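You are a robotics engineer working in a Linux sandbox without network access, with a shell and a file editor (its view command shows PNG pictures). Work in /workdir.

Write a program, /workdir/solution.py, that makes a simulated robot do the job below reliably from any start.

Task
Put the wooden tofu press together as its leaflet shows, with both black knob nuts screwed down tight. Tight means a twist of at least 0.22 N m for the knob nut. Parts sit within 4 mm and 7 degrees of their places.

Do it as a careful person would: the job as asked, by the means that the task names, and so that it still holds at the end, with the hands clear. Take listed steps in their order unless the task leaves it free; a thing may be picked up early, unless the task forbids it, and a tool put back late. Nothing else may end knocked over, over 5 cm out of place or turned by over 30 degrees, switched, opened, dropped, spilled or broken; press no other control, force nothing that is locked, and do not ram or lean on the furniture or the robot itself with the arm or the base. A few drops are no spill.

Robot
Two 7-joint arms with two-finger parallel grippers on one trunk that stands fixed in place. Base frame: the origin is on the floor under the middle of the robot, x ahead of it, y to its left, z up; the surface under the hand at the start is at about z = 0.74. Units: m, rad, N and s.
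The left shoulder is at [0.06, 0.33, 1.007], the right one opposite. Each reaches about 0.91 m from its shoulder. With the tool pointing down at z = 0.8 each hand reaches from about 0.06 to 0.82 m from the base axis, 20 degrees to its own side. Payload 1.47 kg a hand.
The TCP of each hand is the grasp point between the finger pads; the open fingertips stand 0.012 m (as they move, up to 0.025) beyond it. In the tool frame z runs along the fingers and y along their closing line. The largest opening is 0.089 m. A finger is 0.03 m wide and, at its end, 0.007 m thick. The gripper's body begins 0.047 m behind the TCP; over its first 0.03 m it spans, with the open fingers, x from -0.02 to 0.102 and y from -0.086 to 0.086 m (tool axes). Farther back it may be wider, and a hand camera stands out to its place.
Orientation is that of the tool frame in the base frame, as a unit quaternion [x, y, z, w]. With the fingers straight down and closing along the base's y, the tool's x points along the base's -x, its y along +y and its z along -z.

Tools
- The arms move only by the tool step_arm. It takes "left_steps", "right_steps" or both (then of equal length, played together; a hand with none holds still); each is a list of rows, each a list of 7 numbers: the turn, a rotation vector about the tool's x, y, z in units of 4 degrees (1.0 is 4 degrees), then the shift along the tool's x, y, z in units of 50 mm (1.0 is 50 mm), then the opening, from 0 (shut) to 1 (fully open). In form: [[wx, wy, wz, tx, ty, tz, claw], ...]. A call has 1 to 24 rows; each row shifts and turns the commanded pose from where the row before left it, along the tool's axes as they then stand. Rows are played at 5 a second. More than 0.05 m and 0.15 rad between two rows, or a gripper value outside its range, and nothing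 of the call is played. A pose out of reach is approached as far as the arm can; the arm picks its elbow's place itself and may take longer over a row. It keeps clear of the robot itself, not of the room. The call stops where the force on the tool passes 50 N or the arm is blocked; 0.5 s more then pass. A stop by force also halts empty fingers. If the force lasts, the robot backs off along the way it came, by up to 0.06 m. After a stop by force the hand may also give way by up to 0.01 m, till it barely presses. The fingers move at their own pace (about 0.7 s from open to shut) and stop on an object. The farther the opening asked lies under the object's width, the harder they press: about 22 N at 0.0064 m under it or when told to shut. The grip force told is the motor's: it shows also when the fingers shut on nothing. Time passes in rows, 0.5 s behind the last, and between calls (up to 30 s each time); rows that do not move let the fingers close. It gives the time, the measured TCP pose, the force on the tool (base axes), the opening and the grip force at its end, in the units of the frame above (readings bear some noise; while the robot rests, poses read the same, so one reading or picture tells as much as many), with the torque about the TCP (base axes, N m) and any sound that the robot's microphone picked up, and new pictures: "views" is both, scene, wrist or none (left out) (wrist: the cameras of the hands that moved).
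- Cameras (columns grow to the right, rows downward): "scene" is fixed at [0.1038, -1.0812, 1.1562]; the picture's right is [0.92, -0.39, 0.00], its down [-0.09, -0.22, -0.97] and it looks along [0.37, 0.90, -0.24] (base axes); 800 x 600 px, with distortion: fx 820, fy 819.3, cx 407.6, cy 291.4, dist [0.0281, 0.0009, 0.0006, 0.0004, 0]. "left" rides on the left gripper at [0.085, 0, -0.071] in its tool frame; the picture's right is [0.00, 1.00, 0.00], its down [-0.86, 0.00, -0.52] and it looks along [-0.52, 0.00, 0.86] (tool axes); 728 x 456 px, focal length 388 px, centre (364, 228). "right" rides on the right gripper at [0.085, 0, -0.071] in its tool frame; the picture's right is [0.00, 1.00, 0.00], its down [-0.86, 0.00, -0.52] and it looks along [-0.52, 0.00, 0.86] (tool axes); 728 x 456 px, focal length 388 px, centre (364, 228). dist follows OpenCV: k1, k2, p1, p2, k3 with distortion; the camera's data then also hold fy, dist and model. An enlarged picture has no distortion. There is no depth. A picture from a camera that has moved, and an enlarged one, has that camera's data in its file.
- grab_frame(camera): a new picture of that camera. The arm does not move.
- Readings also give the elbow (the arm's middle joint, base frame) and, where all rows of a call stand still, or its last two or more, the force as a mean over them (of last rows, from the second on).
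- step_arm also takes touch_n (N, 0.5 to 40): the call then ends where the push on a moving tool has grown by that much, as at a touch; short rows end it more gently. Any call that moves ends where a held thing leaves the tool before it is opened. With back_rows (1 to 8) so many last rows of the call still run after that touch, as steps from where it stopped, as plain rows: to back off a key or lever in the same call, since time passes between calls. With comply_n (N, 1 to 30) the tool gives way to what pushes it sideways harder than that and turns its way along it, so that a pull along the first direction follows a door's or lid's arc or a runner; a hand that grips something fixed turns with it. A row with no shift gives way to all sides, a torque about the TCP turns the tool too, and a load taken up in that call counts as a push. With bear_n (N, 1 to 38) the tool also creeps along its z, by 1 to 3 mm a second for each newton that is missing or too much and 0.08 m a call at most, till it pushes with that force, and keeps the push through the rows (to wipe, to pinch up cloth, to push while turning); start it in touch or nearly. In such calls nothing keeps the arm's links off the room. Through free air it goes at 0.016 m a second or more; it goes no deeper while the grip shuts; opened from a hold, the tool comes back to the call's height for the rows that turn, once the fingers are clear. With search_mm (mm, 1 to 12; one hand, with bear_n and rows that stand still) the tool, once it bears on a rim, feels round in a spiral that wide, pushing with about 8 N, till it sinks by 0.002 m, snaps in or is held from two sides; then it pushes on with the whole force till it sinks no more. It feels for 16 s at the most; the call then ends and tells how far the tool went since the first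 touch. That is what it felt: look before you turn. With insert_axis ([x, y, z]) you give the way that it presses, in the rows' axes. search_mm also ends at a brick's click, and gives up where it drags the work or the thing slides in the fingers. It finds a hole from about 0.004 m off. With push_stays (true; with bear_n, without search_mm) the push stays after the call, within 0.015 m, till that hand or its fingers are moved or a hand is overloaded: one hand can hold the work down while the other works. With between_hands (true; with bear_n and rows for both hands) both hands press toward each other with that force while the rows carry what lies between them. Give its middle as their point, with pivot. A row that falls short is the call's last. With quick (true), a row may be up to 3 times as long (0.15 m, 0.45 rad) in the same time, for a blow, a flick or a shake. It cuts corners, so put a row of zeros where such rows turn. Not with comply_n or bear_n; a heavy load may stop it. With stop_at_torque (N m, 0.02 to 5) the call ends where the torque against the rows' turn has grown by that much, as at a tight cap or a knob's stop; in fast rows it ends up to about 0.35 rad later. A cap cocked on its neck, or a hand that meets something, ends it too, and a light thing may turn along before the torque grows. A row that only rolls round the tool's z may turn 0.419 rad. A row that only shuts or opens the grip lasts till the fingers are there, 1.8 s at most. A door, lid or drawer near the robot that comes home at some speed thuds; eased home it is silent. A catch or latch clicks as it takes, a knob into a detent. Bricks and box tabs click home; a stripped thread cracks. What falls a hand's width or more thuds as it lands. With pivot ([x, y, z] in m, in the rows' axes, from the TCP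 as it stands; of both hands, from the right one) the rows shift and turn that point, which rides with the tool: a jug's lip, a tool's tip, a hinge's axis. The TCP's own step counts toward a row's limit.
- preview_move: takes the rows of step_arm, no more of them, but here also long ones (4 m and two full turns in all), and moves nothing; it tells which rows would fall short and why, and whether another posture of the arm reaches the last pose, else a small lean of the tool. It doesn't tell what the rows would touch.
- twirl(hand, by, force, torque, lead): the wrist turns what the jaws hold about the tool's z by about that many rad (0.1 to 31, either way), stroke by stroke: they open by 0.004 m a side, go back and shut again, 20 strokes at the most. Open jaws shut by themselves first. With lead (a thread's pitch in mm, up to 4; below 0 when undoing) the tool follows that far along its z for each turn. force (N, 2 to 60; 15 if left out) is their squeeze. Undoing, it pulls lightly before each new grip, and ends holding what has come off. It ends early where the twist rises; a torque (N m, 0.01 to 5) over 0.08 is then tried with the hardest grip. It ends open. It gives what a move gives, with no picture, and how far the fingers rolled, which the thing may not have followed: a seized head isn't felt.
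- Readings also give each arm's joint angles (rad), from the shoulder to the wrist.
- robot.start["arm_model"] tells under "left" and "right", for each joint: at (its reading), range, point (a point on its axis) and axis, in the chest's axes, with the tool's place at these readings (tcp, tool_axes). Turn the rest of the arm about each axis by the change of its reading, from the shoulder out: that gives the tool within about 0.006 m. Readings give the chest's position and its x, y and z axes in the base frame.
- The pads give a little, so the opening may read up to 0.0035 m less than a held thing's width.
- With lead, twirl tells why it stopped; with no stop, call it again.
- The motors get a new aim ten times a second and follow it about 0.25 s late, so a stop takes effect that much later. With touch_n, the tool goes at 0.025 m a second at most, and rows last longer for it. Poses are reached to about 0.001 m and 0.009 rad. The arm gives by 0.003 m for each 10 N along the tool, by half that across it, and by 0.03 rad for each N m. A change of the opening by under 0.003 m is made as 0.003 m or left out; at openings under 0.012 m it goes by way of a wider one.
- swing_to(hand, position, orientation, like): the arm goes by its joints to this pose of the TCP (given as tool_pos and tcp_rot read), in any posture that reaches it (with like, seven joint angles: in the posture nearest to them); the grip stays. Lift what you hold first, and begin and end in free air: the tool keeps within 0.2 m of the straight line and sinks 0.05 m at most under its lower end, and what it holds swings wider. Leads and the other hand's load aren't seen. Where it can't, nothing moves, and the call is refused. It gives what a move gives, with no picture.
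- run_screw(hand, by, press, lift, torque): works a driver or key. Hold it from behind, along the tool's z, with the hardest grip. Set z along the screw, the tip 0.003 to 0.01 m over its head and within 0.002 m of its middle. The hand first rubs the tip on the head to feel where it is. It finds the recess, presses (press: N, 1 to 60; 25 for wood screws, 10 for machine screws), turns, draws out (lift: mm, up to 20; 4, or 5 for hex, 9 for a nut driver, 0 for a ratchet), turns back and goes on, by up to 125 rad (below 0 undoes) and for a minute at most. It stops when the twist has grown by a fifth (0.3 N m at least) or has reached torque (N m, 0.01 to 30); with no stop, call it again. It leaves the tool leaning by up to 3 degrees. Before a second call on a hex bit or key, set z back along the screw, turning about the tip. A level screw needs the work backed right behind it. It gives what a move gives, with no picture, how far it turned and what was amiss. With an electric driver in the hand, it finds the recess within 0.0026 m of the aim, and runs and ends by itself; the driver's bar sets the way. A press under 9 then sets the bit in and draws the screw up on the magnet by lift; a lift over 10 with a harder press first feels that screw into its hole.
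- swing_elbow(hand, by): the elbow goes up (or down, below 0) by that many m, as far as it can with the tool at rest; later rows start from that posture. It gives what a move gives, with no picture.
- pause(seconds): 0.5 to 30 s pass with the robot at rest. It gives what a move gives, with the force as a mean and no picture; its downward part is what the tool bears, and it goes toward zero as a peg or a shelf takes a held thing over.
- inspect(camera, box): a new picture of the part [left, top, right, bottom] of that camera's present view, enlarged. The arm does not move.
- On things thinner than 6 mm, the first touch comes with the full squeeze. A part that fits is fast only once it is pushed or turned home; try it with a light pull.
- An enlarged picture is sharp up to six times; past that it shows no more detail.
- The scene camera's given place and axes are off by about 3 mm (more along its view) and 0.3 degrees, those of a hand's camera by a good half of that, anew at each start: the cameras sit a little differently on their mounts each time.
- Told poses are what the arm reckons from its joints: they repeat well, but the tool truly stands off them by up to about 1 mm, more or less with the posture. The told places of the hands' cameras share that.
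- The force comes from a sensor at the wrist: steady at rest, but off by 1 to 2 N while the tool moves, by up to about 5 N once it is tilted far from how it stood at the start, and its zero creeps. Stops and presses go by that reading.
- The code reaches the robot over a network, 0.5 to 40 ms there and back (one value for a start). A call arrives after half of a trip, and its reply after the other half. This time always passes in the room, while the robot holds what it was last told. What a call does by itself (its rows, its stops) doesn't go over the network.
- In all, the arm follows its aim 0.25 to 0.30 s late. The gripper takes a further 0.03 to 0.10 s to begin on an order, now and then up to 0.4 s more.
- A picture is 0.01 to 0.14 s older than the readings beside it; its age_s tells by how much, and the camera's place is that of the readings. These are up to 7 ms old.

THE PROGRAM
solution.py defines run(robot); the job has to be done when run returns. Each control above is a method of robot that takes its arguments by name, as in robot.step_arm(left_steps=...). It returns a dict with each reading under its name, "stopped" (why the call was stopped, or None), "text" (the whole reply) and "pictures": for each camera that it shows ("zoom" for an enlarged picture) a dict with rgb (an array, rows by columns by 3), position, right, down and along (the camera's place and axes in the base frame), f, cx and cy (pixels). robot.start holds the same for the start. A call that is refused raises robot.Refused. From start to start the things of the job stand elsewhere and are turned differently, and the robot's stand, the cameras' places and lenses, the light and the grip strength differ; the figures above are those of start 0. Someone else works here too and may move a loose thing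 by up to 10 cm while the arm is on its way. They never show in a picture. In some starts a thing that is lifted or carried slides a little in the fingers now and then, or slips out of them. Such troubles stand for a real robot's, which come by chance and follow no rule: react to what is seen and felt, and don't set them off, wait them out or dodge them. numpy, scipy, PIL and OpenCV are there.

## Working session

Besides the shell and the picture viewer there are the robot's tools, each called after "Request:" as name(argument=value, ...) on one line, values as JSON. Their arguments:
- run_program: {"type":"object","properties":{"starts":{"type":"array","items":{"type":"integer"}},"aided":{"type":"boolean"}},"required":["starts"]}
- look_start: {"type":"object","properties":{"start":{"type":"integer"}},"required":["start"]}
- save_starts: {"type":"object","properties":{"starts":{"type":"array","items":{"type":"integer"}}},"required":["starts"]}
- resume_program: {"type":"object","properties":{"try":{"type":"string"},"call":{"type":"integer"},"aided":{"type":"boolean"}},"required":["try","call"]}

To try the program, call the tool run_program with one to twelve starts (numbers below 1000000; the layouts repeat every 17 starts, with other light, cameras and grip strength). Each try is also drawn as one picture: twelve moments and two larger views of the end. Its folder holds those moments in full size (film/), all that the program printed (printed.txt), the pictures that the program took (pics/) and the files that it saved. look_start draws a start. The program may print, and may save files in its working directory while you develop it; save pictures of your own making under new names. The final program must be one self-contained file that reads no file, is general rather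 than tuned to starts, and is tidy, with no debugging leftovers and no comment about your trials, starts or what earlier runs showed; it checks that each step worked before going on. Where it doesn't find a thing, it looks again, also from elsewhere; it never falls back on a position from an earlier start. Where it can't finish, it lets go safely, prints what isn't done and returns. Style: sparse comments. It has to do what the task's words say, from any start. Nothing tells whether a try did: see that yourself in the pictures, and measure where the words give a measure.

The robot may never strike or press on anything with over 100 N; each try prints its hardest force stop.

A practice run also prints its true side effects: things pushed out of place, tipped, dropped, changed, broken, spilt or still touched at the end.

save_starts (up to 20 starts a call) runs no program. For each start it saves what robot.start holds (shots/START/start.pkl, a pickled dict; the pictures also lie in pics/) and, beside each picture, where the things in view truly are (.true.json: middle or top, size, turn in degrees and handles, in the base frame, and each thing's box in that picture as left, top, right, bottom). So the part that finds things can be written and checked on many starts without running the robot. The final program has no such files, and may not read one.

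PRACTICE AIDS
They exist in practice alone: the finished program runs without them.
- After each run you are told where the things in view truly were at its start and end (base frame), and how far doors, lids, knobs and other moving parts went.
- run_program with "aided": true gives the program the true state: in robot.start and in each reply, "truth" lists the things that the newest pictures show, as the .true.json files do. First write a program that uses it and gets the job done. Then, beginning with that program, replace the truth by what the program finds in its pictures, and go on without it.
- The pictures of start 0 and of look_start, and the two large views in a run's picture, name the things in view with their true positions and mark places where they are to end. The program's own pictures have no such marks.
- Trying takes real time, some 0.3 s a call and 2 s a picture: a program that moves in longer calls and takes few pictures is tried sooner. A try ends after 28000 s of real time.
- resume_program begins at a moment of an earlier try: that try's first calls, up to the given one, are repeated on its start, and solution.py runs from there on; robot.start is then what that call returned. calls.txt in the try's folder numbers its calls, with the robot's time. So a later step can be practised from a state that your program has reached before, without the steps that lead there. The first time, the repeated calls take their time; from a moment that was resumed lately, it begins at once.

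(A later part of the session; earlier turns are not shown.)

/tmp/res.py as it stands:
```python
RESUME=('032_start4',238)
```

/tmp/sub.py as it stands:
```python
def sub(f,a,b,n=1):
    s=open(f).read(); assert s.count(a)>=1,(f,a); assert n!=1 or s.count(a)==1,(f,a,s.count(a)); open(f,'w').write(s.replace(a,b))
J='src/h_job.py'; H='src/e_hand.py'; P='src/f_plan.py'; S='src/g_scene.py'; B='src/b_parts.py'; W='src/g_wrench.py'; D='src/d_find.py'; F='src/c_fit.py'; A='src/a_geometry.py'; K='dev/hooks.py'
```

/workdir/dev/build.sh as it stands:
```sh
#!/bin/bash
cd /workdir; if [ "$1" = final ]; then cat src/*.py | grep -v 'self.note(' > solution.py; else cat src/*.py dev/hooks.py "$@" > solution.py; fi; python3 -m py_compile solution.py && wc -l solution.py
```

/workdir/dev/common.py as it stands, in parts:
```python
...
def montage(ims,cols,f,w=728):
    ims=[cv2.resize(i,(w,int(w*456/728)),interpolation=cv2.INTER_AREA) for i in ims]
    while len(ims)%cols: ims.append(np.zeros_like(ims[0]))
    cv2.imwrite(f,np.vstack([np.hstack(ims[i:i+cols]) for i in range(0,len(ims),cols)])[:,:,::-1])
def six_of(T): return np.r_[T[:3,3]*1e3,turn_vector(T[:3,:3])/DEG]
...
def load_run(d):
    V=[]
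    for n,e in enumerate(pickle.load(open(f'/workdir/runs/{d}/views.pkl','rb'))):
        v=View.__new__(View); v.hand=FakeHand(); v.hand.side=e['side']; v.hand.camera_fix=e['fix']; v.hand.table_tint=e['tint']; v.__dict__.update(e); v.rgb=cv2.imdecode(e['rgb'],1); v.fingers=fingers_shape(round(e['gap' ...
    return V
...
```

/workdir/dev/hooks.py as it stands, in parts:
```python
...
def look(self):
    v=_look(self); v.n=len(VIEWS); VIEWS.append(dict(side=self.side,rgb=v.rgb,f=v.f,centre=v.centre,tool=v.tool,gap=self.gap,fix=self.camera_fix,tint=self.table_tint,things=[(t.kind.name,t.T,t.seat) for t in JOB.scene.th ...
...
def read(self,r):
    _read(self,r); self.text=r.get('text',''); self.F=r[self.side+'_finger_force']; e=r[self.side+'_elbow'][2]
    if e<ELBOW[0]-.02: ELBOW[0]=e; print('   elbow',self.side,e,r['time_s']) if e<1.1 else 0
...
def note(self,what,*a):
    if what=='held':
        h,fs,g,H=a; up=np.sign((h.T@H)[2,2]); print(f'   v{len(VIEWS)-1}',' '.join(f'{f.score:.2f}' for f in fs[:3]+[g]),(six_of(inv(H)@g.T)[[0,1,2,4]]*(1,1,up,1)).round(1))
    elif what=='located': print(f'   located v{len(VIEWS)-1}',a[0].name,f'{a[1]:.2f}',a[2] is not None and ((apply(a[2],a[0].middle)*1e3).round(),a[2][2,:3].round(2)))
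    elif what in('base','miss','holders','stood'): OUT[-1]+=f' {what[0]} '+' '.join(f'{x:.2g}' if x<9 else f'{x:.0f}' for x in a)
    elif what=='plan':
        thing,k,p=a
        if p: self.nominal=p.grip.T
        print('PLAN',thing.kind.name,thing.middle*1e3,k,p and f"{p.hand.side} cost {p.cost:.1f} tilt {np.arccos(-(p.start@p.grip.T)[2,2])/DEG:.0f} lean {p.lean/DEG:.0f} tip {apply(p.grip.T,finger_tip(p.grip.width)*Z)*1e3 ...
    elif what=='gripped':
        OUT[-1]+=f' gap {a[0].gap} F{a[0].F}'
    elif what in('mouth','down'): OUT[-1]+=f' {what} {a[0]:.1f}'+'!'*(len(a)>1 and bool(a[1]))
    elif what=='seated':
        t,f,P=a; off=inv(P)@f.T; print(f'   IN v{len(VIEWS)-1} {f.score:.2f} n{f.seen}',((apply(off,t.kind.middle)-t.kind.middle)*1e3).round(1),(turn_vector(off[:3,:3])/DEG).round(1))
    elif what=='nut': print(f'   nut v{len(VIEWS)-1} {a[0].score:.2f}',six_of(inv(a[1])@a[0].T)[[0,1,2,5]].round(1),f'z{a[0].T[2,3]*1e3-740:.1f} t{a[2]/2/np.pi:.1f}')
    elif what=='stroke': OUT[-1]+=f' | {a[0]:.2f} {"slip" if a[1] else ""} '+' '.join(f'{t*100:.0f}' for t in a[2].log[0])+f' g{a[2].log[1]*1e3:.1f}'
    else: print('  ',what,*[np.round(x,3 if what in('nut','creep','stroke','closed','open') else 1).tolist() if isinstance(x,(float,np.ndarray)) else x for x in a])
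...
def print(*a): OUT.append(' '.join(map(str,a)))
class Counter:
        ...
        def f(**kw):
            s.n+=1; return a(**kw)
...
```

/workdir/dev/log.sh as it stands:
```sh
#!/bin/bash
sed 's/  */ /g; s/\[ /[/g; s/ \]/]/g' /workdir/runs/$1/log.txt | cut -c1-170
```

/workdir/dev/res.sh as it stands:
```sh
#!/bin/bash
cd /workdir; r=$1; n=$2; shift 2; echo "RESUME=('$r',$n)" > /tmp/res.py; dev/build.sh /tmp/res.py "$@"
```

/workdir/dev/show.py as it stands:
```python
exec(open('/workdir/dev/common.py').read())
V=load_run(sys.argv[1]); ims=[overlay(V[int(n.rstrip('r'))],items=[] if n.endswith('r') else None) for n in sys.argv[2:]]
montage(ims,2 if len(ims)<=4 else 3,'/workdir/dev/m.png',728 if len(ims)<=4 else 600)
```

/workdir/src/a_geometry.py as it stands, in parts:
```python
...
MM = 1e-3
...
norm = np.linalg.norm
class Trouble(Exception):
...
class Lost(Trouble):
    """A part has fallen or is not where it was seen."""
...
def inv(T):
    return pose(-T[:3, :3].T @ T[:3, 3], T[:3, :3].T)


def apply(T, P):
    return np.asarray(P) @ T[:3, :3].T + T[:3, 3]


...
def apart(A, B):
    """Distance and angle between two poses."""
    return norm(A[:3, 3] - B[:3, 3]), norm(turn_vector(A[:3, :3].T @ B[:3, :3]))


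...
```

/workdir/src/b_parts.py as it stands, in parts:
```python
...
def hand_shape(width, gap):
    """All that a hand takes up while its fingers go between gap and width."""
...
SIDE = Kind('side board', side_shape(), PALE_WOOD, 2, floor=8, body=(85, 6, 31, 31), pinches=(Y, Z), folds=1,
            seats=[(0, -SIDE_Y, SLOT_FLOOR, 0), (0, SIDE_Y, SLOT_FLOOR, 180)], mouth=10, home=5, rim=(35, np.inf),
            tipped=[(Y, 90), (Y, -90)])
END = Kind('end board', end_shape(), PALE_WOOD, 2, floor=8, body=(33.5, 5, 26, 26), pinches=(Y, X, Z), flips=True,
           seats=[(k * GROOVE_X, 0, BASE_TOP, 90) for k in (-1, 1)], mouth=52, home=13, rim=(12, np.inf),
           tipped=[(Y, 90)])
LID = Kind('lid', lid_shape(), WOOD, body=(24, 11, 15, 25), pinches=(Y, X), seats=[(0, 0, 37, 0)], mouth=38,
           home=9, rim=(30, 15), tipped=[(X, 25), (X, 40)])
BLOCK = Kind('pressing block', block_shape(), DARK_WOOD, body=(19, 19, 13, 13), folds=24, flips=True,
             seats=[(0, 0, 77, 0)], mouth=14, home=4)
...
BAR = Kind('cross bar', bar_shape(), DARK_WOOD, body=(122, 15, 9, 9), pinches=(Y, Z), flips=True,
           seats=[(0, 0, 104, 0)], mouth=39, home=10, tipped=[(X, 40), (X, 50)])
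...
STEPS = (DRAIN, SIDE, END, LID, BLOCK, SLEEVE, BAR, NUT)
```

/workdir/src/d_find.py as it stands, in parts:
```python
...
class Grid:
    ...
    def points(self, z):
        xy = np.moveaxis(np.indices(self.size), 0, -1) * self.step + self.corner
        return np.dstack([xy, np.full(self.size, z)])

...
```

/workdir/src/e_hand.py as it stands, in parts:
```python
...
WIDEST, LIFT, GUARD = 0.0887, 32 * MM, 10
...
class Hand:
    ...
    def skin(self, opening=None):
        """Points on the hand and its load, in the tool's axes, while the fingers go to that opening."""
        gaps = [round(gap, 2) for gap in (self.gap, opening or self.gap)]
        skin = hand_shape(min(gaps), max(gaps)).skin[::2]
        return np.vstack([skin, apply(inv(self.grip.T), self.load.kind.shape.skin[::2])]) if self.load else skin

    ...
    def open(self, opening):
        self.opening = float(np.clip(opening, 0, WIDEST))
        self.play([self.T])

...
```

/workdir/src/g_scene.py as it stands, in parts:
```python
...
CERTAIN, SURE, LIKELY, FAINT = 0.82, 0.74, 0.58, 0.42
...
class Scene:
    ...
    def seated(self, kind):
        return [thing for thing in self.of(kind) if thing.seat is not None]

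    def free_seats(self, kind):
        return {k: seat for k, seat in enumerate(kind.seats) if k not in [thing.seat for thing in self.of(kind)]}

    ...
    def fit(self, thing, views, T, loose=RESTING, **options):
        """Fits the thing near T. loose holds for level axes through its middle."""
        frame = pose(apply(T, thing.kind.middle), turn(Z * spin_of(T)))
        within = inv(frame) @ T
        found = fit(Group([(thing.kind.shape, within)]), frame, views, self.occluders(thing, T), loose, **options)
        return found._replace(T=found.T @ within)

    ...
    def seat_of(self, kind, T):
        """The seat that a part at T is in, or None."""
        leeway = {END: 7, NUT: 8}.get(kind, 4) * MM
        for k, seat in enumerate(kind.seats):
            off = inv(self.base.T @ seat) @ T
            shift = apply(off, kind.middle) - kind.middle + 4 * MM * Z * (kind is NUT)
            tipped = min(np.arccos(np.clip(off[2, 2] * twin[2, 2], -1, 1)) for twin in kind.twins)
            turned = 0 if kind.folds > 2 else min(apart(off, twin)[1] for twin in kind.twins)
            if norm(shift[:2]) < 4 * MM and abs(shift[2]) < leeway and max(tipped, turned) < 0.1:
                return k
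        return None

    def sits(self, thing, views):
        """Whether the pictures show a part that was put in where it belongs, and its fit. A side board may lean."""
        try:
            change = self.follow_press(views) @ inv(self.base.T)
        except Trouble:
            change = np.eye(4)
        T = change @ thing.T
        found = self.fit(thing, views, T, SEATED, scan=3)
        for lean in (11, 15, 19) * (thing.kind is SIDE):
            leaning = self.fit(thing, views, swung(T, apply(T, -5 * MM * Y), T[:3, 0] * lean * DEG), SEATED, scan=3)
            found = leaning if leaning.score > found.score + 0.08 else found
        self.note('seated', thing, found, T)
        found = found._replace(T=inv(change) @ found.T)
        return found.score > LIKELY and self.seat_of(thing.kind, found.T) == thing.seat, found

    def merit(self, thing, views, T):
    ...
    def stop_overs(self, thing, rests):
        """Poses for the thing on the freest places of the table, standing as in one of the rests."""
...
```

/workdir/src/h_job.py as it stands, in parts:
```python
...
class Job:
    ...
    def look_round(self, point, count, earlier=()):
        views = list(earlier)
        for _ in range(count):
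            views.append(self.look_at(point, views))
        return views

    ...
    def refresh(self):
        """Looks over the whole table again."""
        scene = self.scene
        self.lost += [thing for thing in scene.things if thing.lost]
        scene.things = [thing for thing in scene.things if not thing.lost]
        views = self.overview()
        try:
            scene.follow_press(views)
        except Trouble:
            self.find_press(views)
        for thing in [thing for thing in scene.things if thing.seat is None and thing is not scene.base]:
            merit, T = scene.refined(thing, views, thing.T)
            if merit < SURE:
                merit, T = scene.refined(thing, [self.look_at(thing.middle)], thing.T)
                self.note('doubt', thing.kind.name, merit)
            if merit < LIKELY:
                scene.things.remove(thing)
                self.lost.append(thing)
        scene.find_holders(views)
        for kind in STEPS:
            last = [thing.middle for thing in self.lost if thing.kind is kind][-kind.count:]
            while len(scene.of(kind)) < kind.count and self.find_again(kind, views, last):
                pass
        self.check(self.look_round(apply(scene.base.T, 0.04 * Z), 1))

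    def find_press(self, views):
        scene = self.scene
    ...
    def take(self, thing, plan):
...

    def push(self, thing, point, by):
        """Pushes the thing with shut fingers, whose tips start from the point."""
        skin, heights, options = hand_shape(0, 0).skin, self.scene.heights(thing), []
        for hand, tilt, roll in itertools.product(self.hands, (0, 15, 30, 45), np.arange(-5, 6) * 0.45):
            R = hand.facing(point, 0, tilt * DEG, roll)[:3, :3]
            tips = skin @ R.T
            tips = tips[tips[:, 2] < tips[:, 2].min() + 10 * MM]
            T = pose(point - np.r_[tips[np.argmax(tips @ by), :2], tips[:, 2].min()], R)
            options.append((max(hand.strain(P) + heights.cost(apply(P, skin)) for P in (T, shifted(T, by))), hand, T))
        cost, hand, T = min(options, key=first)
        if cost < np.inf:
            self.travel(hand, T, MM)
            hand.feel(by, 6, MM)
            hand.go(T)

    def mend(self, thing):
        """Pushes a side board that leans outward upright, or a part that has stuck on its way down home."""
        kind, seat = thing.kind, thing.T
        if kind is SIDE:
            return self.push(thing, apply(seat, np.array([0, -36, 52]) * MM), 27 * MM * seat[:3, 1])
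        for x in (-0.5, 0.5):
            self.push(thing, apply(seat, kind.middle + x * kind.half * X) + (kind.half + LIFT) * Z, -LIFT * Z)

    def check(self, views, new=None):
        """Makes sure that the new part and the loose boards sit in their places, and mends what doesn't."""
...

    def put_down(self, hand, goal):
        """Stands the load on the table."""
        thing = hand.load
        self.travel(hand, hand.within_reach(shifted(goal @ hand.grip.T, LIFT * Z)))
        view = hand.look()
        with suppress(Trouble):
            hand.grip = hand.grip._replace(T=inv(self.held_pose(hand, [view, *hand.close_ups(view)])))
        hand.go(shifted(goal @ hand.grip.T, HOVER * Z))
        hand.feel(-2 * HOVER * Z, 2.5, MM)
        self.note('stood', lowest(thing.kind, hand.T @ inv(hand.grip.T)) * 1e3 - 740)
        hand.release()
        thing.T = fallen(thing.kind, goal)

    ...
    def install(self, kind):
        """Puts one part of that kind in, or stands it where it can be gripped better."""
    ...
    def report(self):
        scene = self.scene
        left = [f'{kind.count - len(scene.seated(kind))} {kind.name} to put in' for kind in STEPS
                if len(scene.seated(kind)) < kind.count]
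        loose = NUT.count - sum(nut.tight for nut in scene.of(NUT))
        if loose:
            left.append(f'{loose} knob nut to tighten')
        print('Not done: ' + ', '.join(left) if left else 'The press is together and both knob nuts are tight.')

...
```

```bash
cd /workdir; cat > /tmp/e1.py <<'EOF'
exec(open('/tmp/sub.py').read())
sub(S,"""            if norm(shift[:2]) < 4 * MM and abs(shift[2]) < leeway and max(tipped, turned) < 0.1:
""","""            level = abs(off[2, 0]) * kind.half[0] < 3.5 * MM
            if norm(shift[:2]) < 4 * MM and abs(shift[2]) < leeway and max(tipped, turned) < 0.1 and level:
""")
sub(K,"t,f,P=a; off=inv(P)@f.T; print(f'   IN v{len(VIEWS)-1} {f.score:.2f} n{f.seen}'","t,f,P=a; off=inv(P)@f.T; ok=f.score>.7 and apart(P,f.T)[1]<.04\n        if not ok or t.kind not in (SIDE,END) or not hasattr(t,'told'): t.told=1; print(f'   IN {t.kind.name[:4]}{t.seat} v{len(VIEWS)-1} {f.score:.2f} n{f.seen}'")
open(K,'a').write('''_push=Job.push
def push(self,thing,point,by):
    print('Trouble: PUSH',thing.kind.name,thing.seat); _push(self,thing,point,by)
Job.push=push
''')
EOF
python3 /tmp/e1.py; cat > /tmp/c.py <<'EOF'
def assemble(self):
    self.check(self.look_round(apply(self.scene.base.T,.04*Z),1)); self.install(LID)
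Job.assemble=assemble
ATTEMPTS=2
EOF
dev/res.sh 032_start4 238 /tmp/c.py
```

```text
2188 solution.py
```

Request:
resume_program(try="032_start4", call=238)

```text
start 4: the program ran to its end; ended at 555 s after 90 calls; force stops 0; side effects: none; picture: runs/037_start4/film.png
truly, at the start (base frame, m): tofu press base middle [0.671, 0.068, 0.811], turned -87.0 degrees; ribbed drain board middle [0.803, 0.355, 0.749], turned -62.0 degrees; grooved side board middle [0.602, 0.316, 0.779], turned -83.0 degrees; end board middle [0.561, 0.26, 0.774], turned -83.0 degrees; grooved side board middle [0.649, 0.322, 0.779], turned -83.0 degrees; end board middle [0.548, 0.36, 0.774], turned -83.0 degrees; pressing lid middle [0.508, -0.265, 0.767], turned -177.0 degrees; round pressing block middle [0.59, -0.145, 0.753], turned 90.0 degrees; stop sleeve middle [0.712, -0.179, 0.79], turned 86.0 degrees; stop sleeve middle [0.708, -0.243, 0.79], turned 86.0 degrees; cross bar middle [0.47, 0.012, 0.749], turned -98.0 degrees; knob nut middle [0.644, -0.313, 0.749], turned 162.0 degrees; knob nut middle [0.555, 0.099, 0.749], turned 154.0 degrees; green drying rack middle [0.602, 0.316, 0.751], turned -83.0 degrees; baked mooncake middle [0.527, -0.395, 0.761], turned -100.0 degrees; cooling board middle [0.572, -0.395, 0.745], turned -90.0 degrees
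truly, at the end (base frame, m): tofu press base middle [0.67, 0.068, 0.811], turned -86.0 degrees; ribbed drain board middle [0.67, 0.068, 0.768], turned -86.0 degrees; grooved side board middle [0.629, 0.066, 0.785], turned 94.0 degrees; end board middle [0.674, 0.004, 0.79], turned 4.0 degrees; grooved side board middle [0.706, 0.07, 0.785], turned -86.0 degrees; end board middle [0.665, 0.133, 0.79], turned 4.0 degrees; pressing lid middle [0.508, -0.265, 0.767], turned -177.0 degrees; round pressing block middle [0.59, -0.145, 0.753], turned 90.0 degrees; stop sleeve middle [0.712, -0.179, 0.79], turned 86.0 degrees; stop sleeve middle [0.708, -0.243, 0.79], turned 86.0 degrees; cross bar middle [0.47, 0.012, 0.749], turned -98.0 degrees; knob nut middle [0.644, -0.313, 0.749], turned 162.0 degrees; knob nut middle [0.555, 0.099, 0.749], turned 154.0 degrees; silver divider middle [0.567, 0.585, 0.784], turned -90.0 degrees; red gift box left front ear middle [0.452, -0.557, 0.741], turned to -0.0 degrees (shut 90.0, open 0.0); red gift box front wall middle [0.451, -0.67, 0.741], turned to 0.0 degrees (shut 90.0, open 0.0)
truly, parts that move: red gift box left front ear turns from 90 (shut) to 0 (open) degrees: -0 at the start, -0 to -0 on the way, -0 at the end; red gift box front wall turns from 90 (shut) to 0 (open) degrees: 0 at the start, 0 to 0 on the way, 0 at the end; red gift box left outer wall turns from 90 (shut) to 0 (open) degrees: -0 at the start, -0 to -0 on the way, -0 at the end
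Trouble: PUSH side board 1
Trouble: the side board does not sit in its place
Trouble: PUSH side board 1
Trouble: the side board does not sit in its place
Not done: 1 lid to put in, 1 pressing block to put in, 2 sleeve to put in, 1 cross bar to
```

```bash
cd /workdir; dev/log.sh 037_start4; python3 dev/show.py 037_start4 0 1 2 3 4 5
```

```text
 b 0.67 0.64 479
 IN side1 v0 0.86 n368 [-0.3 -9.7 1.2] [19.1 -0.1 0.1] b 0.64 0.8 810
 IN side1 v2 0.77 n668 [-0.4 -9.4 1.7] [20.5 0. -0.]
Trouble: PUSH side board 1 b 0.79 0.81 807
 IN side1 v4 0.88 n632 [-0.5 -6. 1.6] [13.6 0.1 0.]
Trouble: the side board does not sit in its place b 0.86 0.64 329
 IN side0 v5 0.99 n214 [0.3 0.2 -0.] [-0.3 0.1 0.1] b 0.86 0.59 418
 IN side1 v5 0.94 n157 [-0.7 -7.7 1.4] [11.2 0.5 -0.4] b 0.75 0.81 754
 IN side1 v7 0.88 n401 [-0.4 -6.1 1.2] [14. 0. -0.2]
Trouble: PUSH side board 1 b 0.82 0.92 543
 IN side1 v9 0.89 n386 [-0.7 -6.9 1.2] [10.1 0.1 -0.3]
Trouble: the side board does not sit in its place
Not done: 1 lid to put in, 1 pressing block to put in, 2 sleeve to put in, 1 cross bar to put in, 2 knob nut to put in, 2 knob nut to tighten
```

View /workdir/dev/m.png

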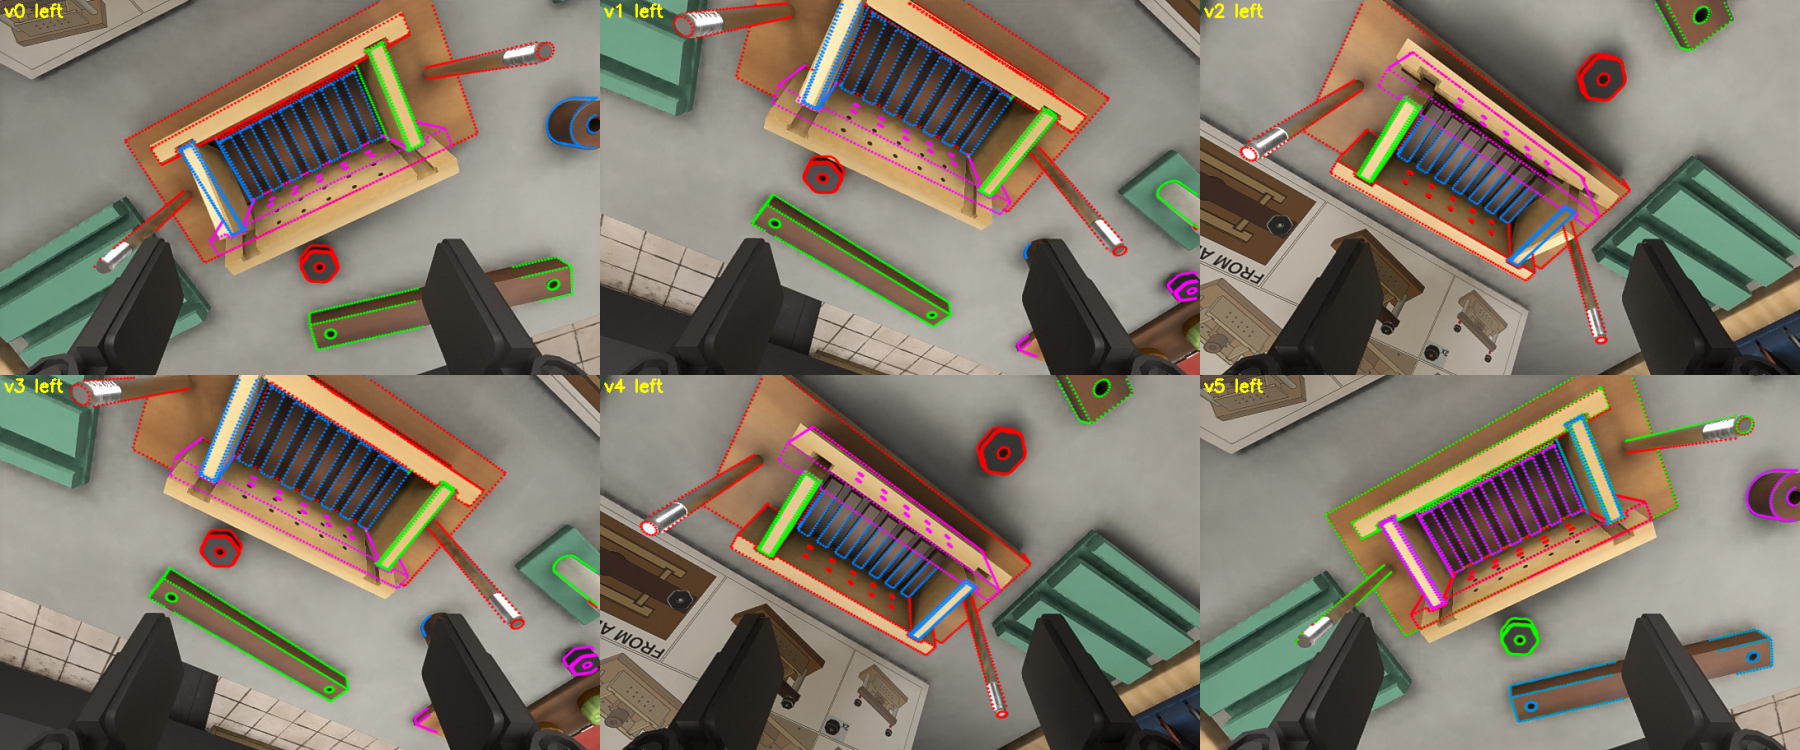

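```bash
cd /workdir; sed -n 250,275p runs/037_start4/calls.txt | cut -c1-260; ls runs/037_start4/film
```

```text
250 404.9 s pause
251 405.0 s grab_frame
252 405.9 s step_arm
253 411.2 s step_arm
254 414.6 s step_arm
255 415.4 s step_arm
256 416.4 s pause
257 416.4 s grab_frame
258 420.4 s step_arm
259 425.8 s step_arm
260 431.1 s step_arm
261 435.9 s step_arm
262 441.2 s step_arm
263 442.6 s step_arm
264 444.2 s step_arm
265 445.7 s step_arm
266 448.5 s step_arm
267 449.2 s step_arm
268 450.3 s pause
269 450.3 s grab_frame
270 451.2 s step_arm
271 456.6 s step_arm
272 459.9 s step_arm
273 460.7 s step_arm
274 461.7 s pause
275 461.8 s grab_frame
00_388s.png
01_411s.png
02_411s.png
03_436s.png
04_460s.png
05_460s.png
06_489s.png
07_489s.png
08_516s.png
09_546s.png
10_546s.png
11_555s.png
```

```bash
cd /workdir; cat > dev/y.py <<'EOF'
exec(open('/workdir/dev/common.py').read())
print(hand_shape(0,0).skin[hand_shape(0,0).skin[:,2]>0.015].min(0)*1e3,hand_shape(0,0).skin[hand_shape(0,0).skin[:,2]>0.015].max(0)*1e3)
EOF
python3 dev/y.py; cat > /tmp/c.py <<'EOF'
def assemble(self):
    self.check(self.look_round(apply(self.scene.base.T,.04*Z),1)); self.install(LID)
Job.assemble=assemble
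ATTEMPTS=1
_feel=Hand.feel
def feel(self,by,*a,**k):
    A=self.T; self.look(); r=_feel(self,by,*a,**k); B=inv(JOB.scene.base.T)
    print('feel',r,six_of(B@A),six_of(B@self.T),self.force,self.gap); self.look(); return r
Hand.feel=feel
EOF
dev/res.sh 032_start4 238 /tmp/c.py
```

```text
[-15.  -13.   15.8] [15.  13.  24.8]
2193 solution.py
```

Request:
resume_program(try="032_start4", call=238)

```text
start 4: the program ran to its end; ended at 482 s after 53 calls; force stops 0; side effects: none; picture: runs/038_start4/film.png
truly, at the start (base frame, m): tofu press base middle [0.671, 0.068, 0.811], turned -87.0 degrees; ribbed drain board middle [0.803, 0.355, 0.749], turned -62.0 degrees; grooved side board middle [0.602, 0.316, 0.779], turned -83.0 degrees; end board middle [0.561, 0.26, 0.774], turned -83.0 degrees; grooved side board middle [0.649, 0.322, 0.779], turned -83.0 degrees; end board middle [0.548, 0.36, 0.774], turned -83.0 degrees; pressing lid middle [0.508, -0.265, 0.767], turned -177.0 degrees; round pressing block middle [0.59, -0.145, 0.753], turned 90.0 degrees; stop sleeve middle [0.712, -0.179, 0.79], turned 86.0 degrees; stop sleeve middle [0.708, -0.243, 0.79], turned 86.0 degrees; cross bar middle [0.47, 0.012, 0.749], turned -98.0 degrees; knob nut middle [0.644, -0.313, 0.749], turned 162.0 degrees; knob nut middle [0.555, 0.099, 0.749], turned 154.0 degrees; green drying rack middle [0.602, 0.316, 0.751], turned -83.0 degrees; baked mooncake middle [0.527, -0.395, 0.761], turned -100.0 degrees; cooling board middle [0.572, -0.395, 0.745], turned -90.0 degrees
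truly, at the end (base frame, m): tofu press base middle [0.67, 0.068, 0.811], turned -86.0 degrees; ribbed drain board middle [0.67, 0.068, 0.768], turned -86.0 degrees; grooved side board middle [0.629, 0.065, 0.785], turned 94.0 degrees; end board middle [0.674, 0.004, 0.79], turned 4.0 degrees; grooved side board middle [0.706, 0.07, 0.785], turned -86.0 degrees; end board middle [0.665, 0.133, 0.79], turned 4.0 degrees; pressing lid middle [0.508, -0.265, 0.767], turned -177.0 degrees; round pressing block middle [0.59, -0.145, 0.753], turned 90.0 degrees; stop sleeve middle [0.712, -0.179, 0.79], turned 86.0 degrees; stop sleeve middle [0.708, -0.243, 0.79], turned 86.0 degrees; cross bar middle [0.47, 0.012, 0.749], turned -98.0 degrees; knob nut middle [0.644, -0.313, 0.749], turned 162.0 degrees; knob nut middle [0.555, 0.099, 0.749], turned 154.0 degrees; silver divider middle [0.567, 0.585, 0.784], turned -90.0 degrees; red gift box left front ear middle [0.452, -0.557, 0.741], turned to -0.0 degrees (shut 90.0, open 0.0); red gift box front wall middle [0.451, -0.67, 0.741], turned to 0.0 degrees (shut 90.0, open 0.0)
truly, parts that move: red gift box left front ear turns from 90 (shut) to 0 (open) degrees: -0 at the start, -0 to -0 on the way, -0 at the end; red gift box front wall turns from 90 (shut) to 0 (open) degrees: 0 at the start, 0 to 0 on the way, 0 at the end
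Trouble: PUSH side board 1
Trouble: the side board does not sit in its place
Not done: 1 side board to put in, 1 lid to put in, 1 pressing block to put in, 2 sleeve to
```

```bash
cd /workdir; dev/log.sh 038_start4; python3 dev/show.py 038_start4 3 4
```

```text
 b 0.67 0.63 479
 IN side1 v0 0.88 n369 [-0.3 -9.7 1.2] [19.2 -0.2 0.1] b 0.58 0.77 808
 IN side1 v2 0.77 n668 [-0.6 -9.4 1.3] [20.6 0.1 -0.]
Trouble: PUSH side board 1
feel False [-10.96 88.65 90.16 -178.07 25.71 -0.13] [-10.74 59.57 92.25 178.07 -25.71 0.12] [-0.8 0.1 3.2] 0.0 b 0.78 0.79 826
 IN side1 v6 0.86 n633 [-0.2 -5.8 1.3] [12.8 0.1 0.]
Trouble: the side board does not sit in its place
Not done: 1 side board to put in, 1 lid to put in, 1 pressing block to put in, 2 sleeve to put in, 1 cross bar to put in, 2 knob nut to put in, 2 knob nut to tighten
```

View /workdir/dev/m.png

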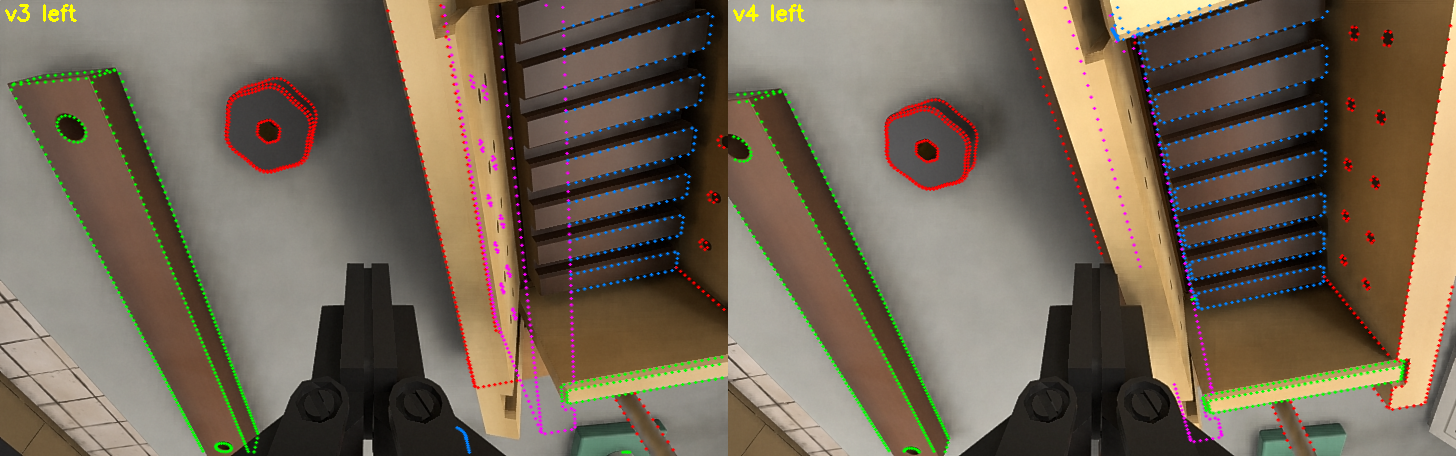

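```bash
cd /workdir; cat > /tmp/e1.py <<'EOF'
exec(open('/tmp/sub.py').read())
sub(J,"tips[:, 2].min() + 10 * MM]","tips[:, 2].min() + 7 * MM]")
sub(J,"np.array([0, -36, 52]) * MM), 27 * MM","np.array([0, -35, 53]) * MM), 26 * MM")
EOF
python3 /tmp/e1.py; cat > /tmp/c.py <<'EOF'
def assemble(self):
    self.check(self.look_round(apply(self.scene.base.T,.04*Z),1)); self.install(LID)
Job.assemble=assemble
ATTEMPTS=1
EOF
dev/res.sh 032_start4 238 /tmp/c.py
```

```text
2188 solution.py
```

Request:
resume_program(try="032_start4", call=238)

```text
start 4: the program ran to its end; ended at 478 s after 51 calls; force stops 0; side effects: none; picture: runs/039_start4/film.png
truly, at the start (base frame, m): tofu press base middle [0.671, 0.068, 0.811], turned -87.0 degrees; ribbed drain board middle [0.803, 0.355, 0.749], turned -62.0 degrees; grooved side board middle [0.602, 0.316, 0.779], turned -83.0 degrees; end board middle [0.561, 0.26, 0.774], turned -83.0 degrees; grooved side board middle [0.649, 0.322, 0.779], turned -83.0 degrees; end board middle [0.548, 0.36, 0.774], turned -83.0 degrees; pressing lid middle [0.508, -0.265, 0.767], turned -177.0 degrees; round pressing block middle [0.59, -0.145, 0.753], turned 90.0 degrees; stop sleeve middle [0.712, -0.179, 0.79], turned 86.0 degrees; stop sleeve middle [0.708, -0.243, 0.79], turned 86.0 degrees; cross bar middle [0.47, 0.012, 0.749], turned -98.0 degrees; knob nut middle [0.644, -0.313, 0.749], turned 162.0 degrees; knob nut middle [0.555, 0.099, 0.749], turned 154.0 degrees; green drying rack middle [0.602, 0.316, 0.751], turned -83.0 degrees; baked mooncake middle [0.527, -0.395, 0.761], turned -100.0 degrees; cooling board middle [0.572, -0.395, 0.745], turned -90.0 degrees
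truly, at the end (base frame, m): tofu press base middle [0.67, 0.068, 0.811], turned -86.0 degrees; ribbed drain board middle [0.67, 0.068, 0.768], turned -86.0 degrees; grooved side board middle [0.628, 0.066, 0.785], turned 94.0 degrees; end board middle [0.674, 0.004, 0.79], turned 4.0 degrees; grooved side board middle [0.706, 0.07, 0.785], turned -86.0 degrees; end board middle [0.665, 0.133, 0.79], turned 4.0 degrees; pressing lid middle [0.508, -0.265, 0.767], turned -177.0 degrees; round pressing block middle [0.59, -0.145, 0.753], turned 90.0 degrees; stop sleeve middle [0.712, -0.179, 0.79], turned 86.0 degrees; stop sleeve middle [0.708, -0.243, 0.79], turned 86.0 degrees; cross bar middle [0.47, 0.012, 0.749], turned -98.0 degrees; knob nut middle [0.644, -0.313, 0.749], turned 162.0 degrees; knob nut middle [0.555, 0.099, 0.749], turned 154.0 degrees; silver divider middle [0.567, 0.585, 0.784], turned -90.0 degrees; red gift box left front ear middle [0.452, -0.557, 0.741], turned to -0.0 degrees (shut 90.0, open 0.0); red gift box front wall middle [0.451, -0.67, 0.741], turned to 0.0 degrees (shut 90.0, open 0.0)
truly, parts that move: red gift box left front ear turns from 90 (shut) to 0 (open) degrees: -0 at the start, -0 to -0 on the way, -0 at the end; red gift box front wall turns from 90 (shut) to 0 (open) degrees: 0 at the start, 0 to 0 on the way, 0 at the end; red gift box left outer wall turns from 90 (shut) to 0 (open) degrees: -0 at the start, -0 to -0 on the way, -0 at the end
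Trouble: PUSH side board 1
Trouble: the side board does not sit in its place
Not done: 1 side board to put in, 1 lid to put in, 1 pressing block to put in, 2 sleeve to
```

```bash
cd /workdir; dev/log.sh 039_start4
```

```text
 b 0.68 0.68 424
 IN side1 v0 0.86 n369 [-0.3 -9.8 1.2] [19.1 0. -0.] b 0.56 0.79 848
 IN side1 v2 0.70 n713 [-0.5 -11. 0.7] [17.2 0.1 -0.1]
Trouble: PUSH side board 1 b 0.8 0.83 793
 IN side1 v4 0.90 n616 [-0.5 -6. 1.5] [13.5 -0.1 -0.]
Trouble: the side board does not sit in its place
Not done: 1 side board to put in, 1 lid to put in, 1 pressing block to put in, 2 sleeve to put in, 1 cross bar to put in, 2 knob nut to put in, 2 knob nut to tighten
```

```bash
cd /workdir; cat > /tmp/e1.py <<'EOF'
exec(open('/tmp/sub.py').read())
sub(J,"np.array([0, -35, 53]) * MM), 26 * MM","np.array([0, -35, 53]) * MM), 32 * MM")
sub(J,"hand.feel(by, 6, MM)","hand.feel(by, force, MM)")
sub(J,"def push(self, thing, point, by):","def push(self, thing, point, by, force):")
sub(J,"32 * MM * seat[:3, 1])","32 * MM * seat[:3, 1], 3)")
sub(J,"(kind.half + LIFT) * Z, -LIFT * Z)","(kind.half + LIFT) * Z, -LIFT * Z, 7)")
sub(K,"def push(self,thing,point,by):","def push(self,thing,*a):")
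sub(K,"_push(self,thing,point,by)","_push(self,thing,*a)")
EOF
python3 /tmp/e1.py; cat >> /tmp/c.py <<'EOF'
_feel=Hand.feel
def feel(self,by,*a,**k):
    A=self.T; r=_feel(self,by,*a,**k); B=inv(JOB.scene.base.T)
    if abs(by[2])<1e-3: print('feel',r,six_of(B@A),six_of(B@self.T),self.force,self.gap); self.look()
    return r
Hand.feel=feel
EOF
dev/res.sh 032_start4 238 /tmp/c.py
```

```text
2194 solution.py
```

Request:
resume_program(try="032_start4", call=238)

```text
start 4: the program ran to its end; ended at 476 s after 52 calls; force stops 0; side effects: none; picture: runs/040_start4/film.png
truly, at the start (base frame, m): tofu press base middle [0.671, 0.068, 0.811], turned -87.0 degrees; ribbed drain board middle [0.803, 0.355, 0.749], turned -62.0 degrees; grooved side board middle [0.602, 0.316, 0.779], turned -83.0 degrees; end board middle [0.561, 0.26, 0.774], turned -83.0 degrees; grooved side board middle [0.649, 0.322, 0.779], turned -83.0 degrees; end board middle [0.548, 0.36, 0.774], turned -83.0 degrees; pressing lid middle [0.508, -0.265, 0.767], turned -177.0 degrees; round pressing block middle [0.59, -0.145, 0.753], turned 90.0 degrees; stop sleeve middle [0.712, -0.179, 0.79], turned 86.0 degrees; stop sleeve middle [0.708, -0.243, 0.79], turned 86.0 degrees; cross bar middle [0.47, 0.012, 0.749], turned -98.0 degrees; knob nut middle [0.644, -0.313, 0.749], turned 162.0 degrees; knob nut middle [0.555, 0.099, 0.749], turned 154.0 degrees; green drying rack middle [0.602, 0.316, 0.751], turned -83.0 degrees; baked mooncake middle [0.527, -0.395, 0.761], turned -100.0 degrees; cooling board middle [0.572, -0.395, 0.745], turned -90.0 degrees
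truly, at the end (base frame, m): tofu press base middle [0.67, 0.068, 0.811], turned -86.0 degrees; ribbed drain board middle [0.67, 0.068, 0.768], turned -86.0 degrees; grooved side board middle [0.629, 0.066, 0.785], turned 94.0 degrees; end board middle [0.674, 0.004, 0.79], turned 4.0 degrees; grooved side board middle [0.706, 0.07, 0.785], turned -86.0 degrees; end board middle [0.664, 0.133, 0.79], turned 4.0 degrees; pressing lid middle [0.508, -0.265, 0.767], turned -177.0 degrees; round pressing block middle [0.59, -0.145, 0.753], turned 90.0 degrees; stop sleeve middle [0.712, -0.179, 0.79], turned 86.0 degrees; stop sleeve middle [0.708, -0.243, 0.79], turned 86.0 degrees; cross bar middle [0.47, 0.012, 0.749], turned -98.0 degrees; knob nut middle [0.644, -0.313, 0.749], turned 162.0 degrees; knob nut middle [0.555, 0.099, 0.749], turned 154.0 degrees; silver divider middle [0.567, 0.585, 0.784], turned -90.0 degrees; red gift box left front ear middle [0.452, -0.557, 0.741], turned to -0.0 degrees (shut 90.0, open 0.0); red gift box front wall middle [0.451, -0.67, 0.741], turned to 0.0 degrees (shut 90.0, open 0.0)
truly, parts that move: red gift box left front ear turns from 90 (shut) to 0 (open) degrees: -0 at the start, -0 to -0 on the way, -0 at the end; red gift box front wall turns from 90 (shut) to 0 (open) degrees: 0 at the start, 0 to 0 on the way, 0 at the end; red gift box left outer wall turns from 90 (shut) to 0 (open) degrees: -0 at the start, -0 to -0 on the way, -0 at the end
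Trouble: PUSH side board 1
Trouble: the side board does not sit in its place
Not done: 1 side board to put in, 1 lid to put in, 1 pressing block to put in, 2 sleeve to
```

```bash
cd /workdir; dev/log.sh 040_start4
```

```text
 b 0.67 0.62 476
 IN side1 v0 0.86 n368 [-0.3 -9.7 1.1] [19.2 -0. -0.] b 0.61 0.71 862
 IN side1 v2 0.69 n714 [-0.6 -11.1 0.8] [16.9 0. -0.]
Trouble: PUSH side board 1
feel True [-12.83 81.28 90.87 -178.04 25.4 -0.01] [-12.41 64.42 90.97 -178.04 25.4 -0.01] [-0.2 0. 0.] 0.0 b 0.8 0.84 806
 IN side1 v5 0.89 n564 [-0.3 -6.3 1.3] [10.7 0.1 -0.]
Trouble: the side board does not sit in its place
Not done: 1 side board to put in, 1 lid to put in, 1 pressing block to put in, 2 sleeve to put in, 1 cross bar to put in, 2 knob nut to put in, 2 knob nut to tighten
```

```bash
cd /workdir; cat > dev/y.py <<'EOF'
exec(open('/workdir/dev/common.py').read())
V=load_run('040_start4')
ims=[V[3].rgb]
for n,box in ((4,(150,0,560,260)),(5,(140,40,550,300))):
    ims.append(cv2.resize(V[n].rgb[box[1]:box[3],box[0]:box[2]],(728,456),interpolation=cv2.INTER_CUBIC))
ims.append(cv2.resize(V[0].rgb[40:340,130:610],(728,456),interpolation=cv2.INTER_CUBIC))
montage(ims,2,'/workdir/dev/m.png',900)
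EOF
python3 dev/y.py
```

```text
(no output)
```

View /workdir/dev/m.png

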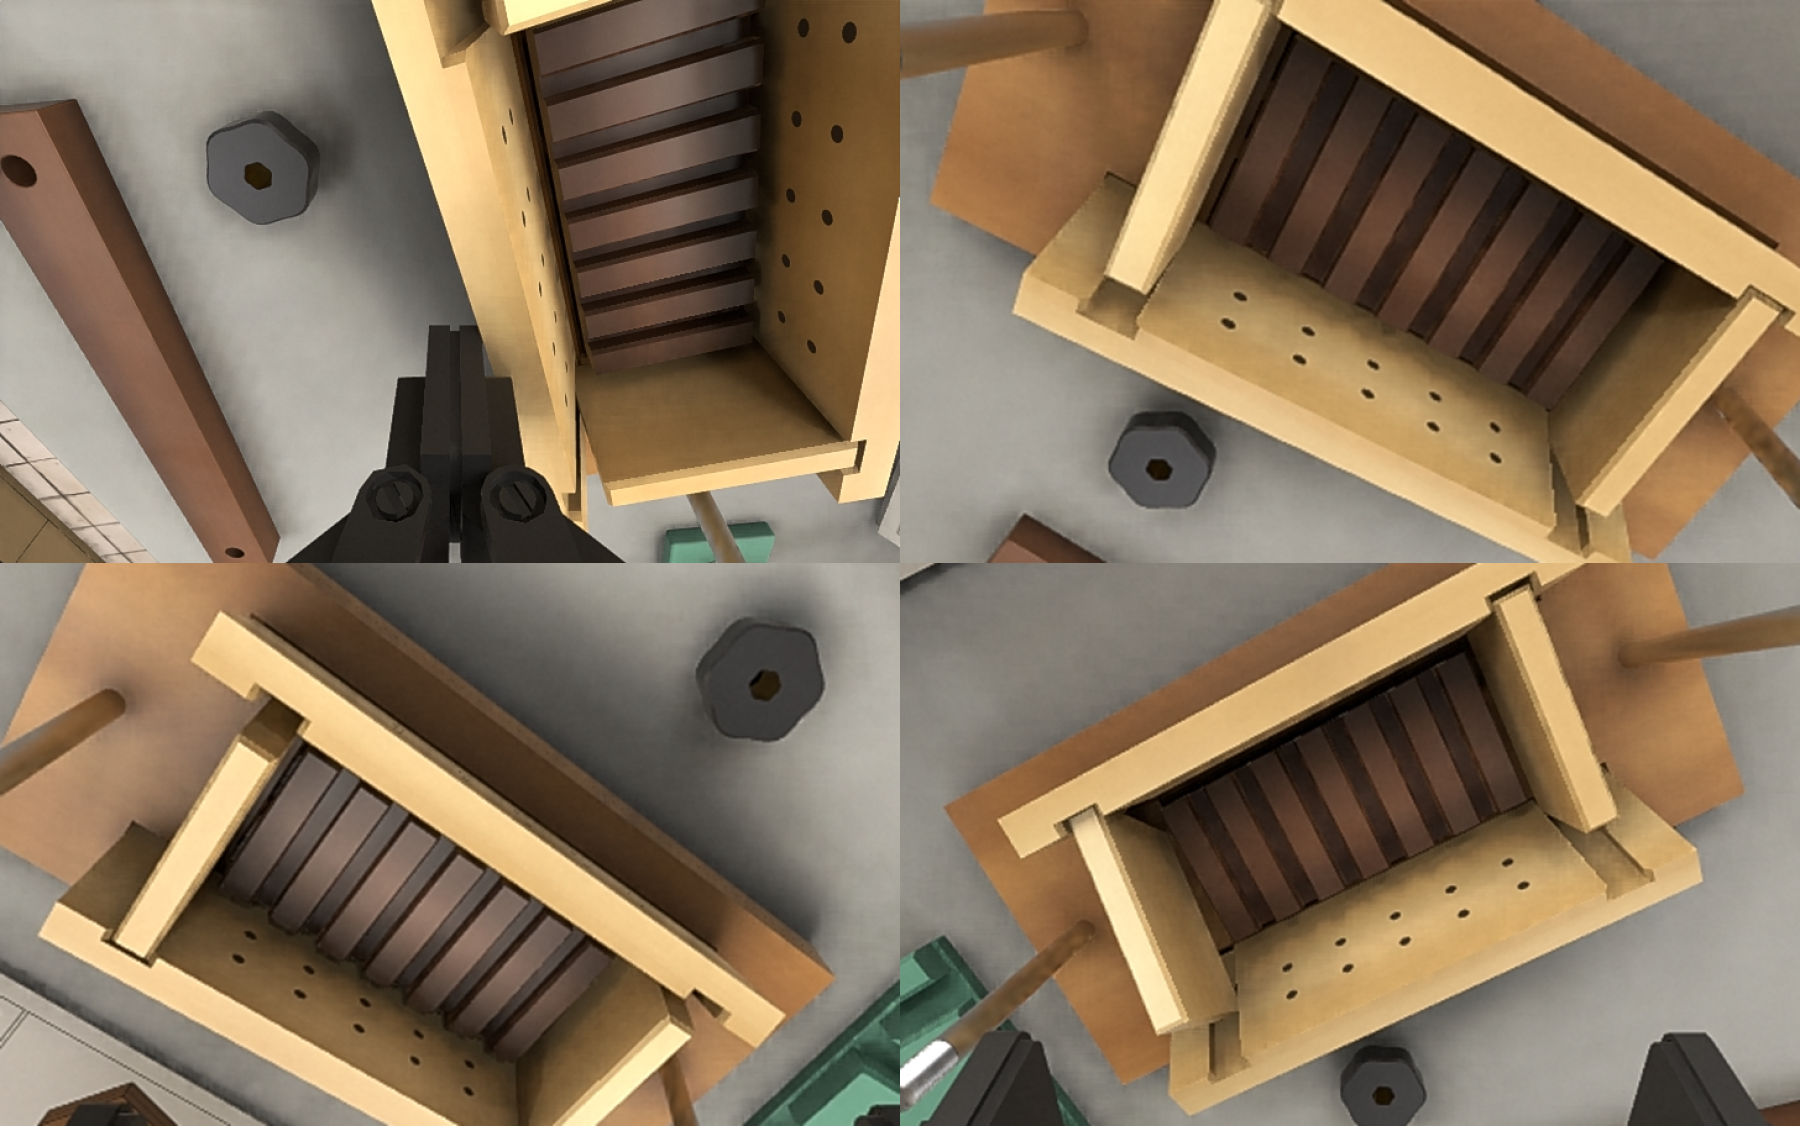

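```bash
cd /workdir; cat > /tmp/e1.py <<'EOF'
exec(open('/tmp/sub.py').read())
s=open(J).read()
a=s.index("    def mend(self"); b=s.index("    def put_down(")
s=s[:a]+'''    def take_out(self, thing):
        scene = self.scene
        plan = self.plan(thing, thing.T, [scene.stop_overs(thing, [np.eye(4)]), [thing.T]], np.inf)
        if plan:
            thing.found = True
            self.take(thing, plan)
            self.put_down(plan.hand, plan.goal)

    def mend(self, thing, again):
        """Pushes home a part that has stuck on its way down, or pushes a side board that leans outward upright."""
        kind, seat = thing.kind, thing.T
        if kind is not SIDE:
            for x in (-0.5, 0.5):
                self.push(thing, apply(seat, kind.middle + x * kind.half * X) + (kind.half + LIFT) * Z, -LIFT * Z, 7)
            return
        if again and not self.scene.seated(BAR):
            for end in self.scene.seated(END):
                self.take_out(end)
        self.push(thing, apply(seat, np.array([0, -35, 53]) * MM), 31 * MM * seat[:3, 1], 3)

    def check(self, views, new=None):
        """Makes sure that the new part and the loose boards sit in their places, and mends what doesn't."""
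        scene = self.scene
        for thing in dict.fromkeys(scene.seated(SIDE) + scene.seated(END) + [new] * bool(new)):
            if thing.seat is None:
                continue
            sits, seen = scene.sits(thing, views)
            if sits or thing is not new and seen < 30:
                continue
            for attempt in range({SIDE: 3, END: 2, BAR: 2}.get(thing.kind, 1)):
                if attempt:
                    self.mend(thing, attempt > 1)
                views = self.look_round(thing.middle, 2)
                if scene.sits(thing, views)[0]:
                    break
            else:
                thing.seat, thing.lost = None, True
                raise Lost(f'the {thing.kind.name} does not sit in its place')

'''+s[b:]
open(J,'w').write(s)
sub(J,"""        for kind in STEPS:
            for _ in range(4 * kind.count):
                if len(scene.seated(kind)) < kind.count:
                    self.install(kind)
            if len(scene.seated(kind)) < kind.count:
                raise Trouble(f'the {kind.name} is not in yet')
""","""        for _ in range(30):
            if scene.wanting():
                self.install(scene.wanting()[0])
        if scene.wanting():
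            raise Trouble(f'the {scene.wanting()[0].name} is not in yet')
""")
sub(J,"""        left = [f'{kind.count - len(scene.seated(kind))} {kind.name} to put in' for kind in STEPS
                if len(scene.seated(kind)) < kind.count]
""","""        left = [f'{kind.count - len(scene.seated(kind))} {kind.name} to put in' for kind in scene.wanting()]
""")
sub(S,"""    def free_seats(""","""    def wanting(self):
        return [kind for kind in STEPS if len(self.seated(kind)) < kind.count]

    def free_seats(""")
sub(S,"""where it belongs, and its fit. A side board may lean.\"\"\"""","""where it belongs, and how many of its edge points.\"\"\"""")
sub(S,"""        found = found._replace(T=inv(change) @ found.T)
        return found.score > LIKELY and self.seat_of(thing.kind, found.T) == thing.seat, found
""","""        return found.score > LIKELY and self.seat_of(thing.kind, inv(change) @ found.T) == thing.seat, found.seen
""")
EOF
python3 /tmp/e1.py; cat > /tmp/c.py <<'EOF'
def assemble(self):
    self.check(self.look_round(apply(self.scene.base.T,.04*Z),1))
    while self.scene.wanting()[0] is not BLOCK: self.install(self.scene.wanting()[0])
Job.assemble=assemble
ATTEMPTS=2
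EOF
dev/res.sh 032_start4 238 /tmp/c.py
```

```text
2203 solution.py
```

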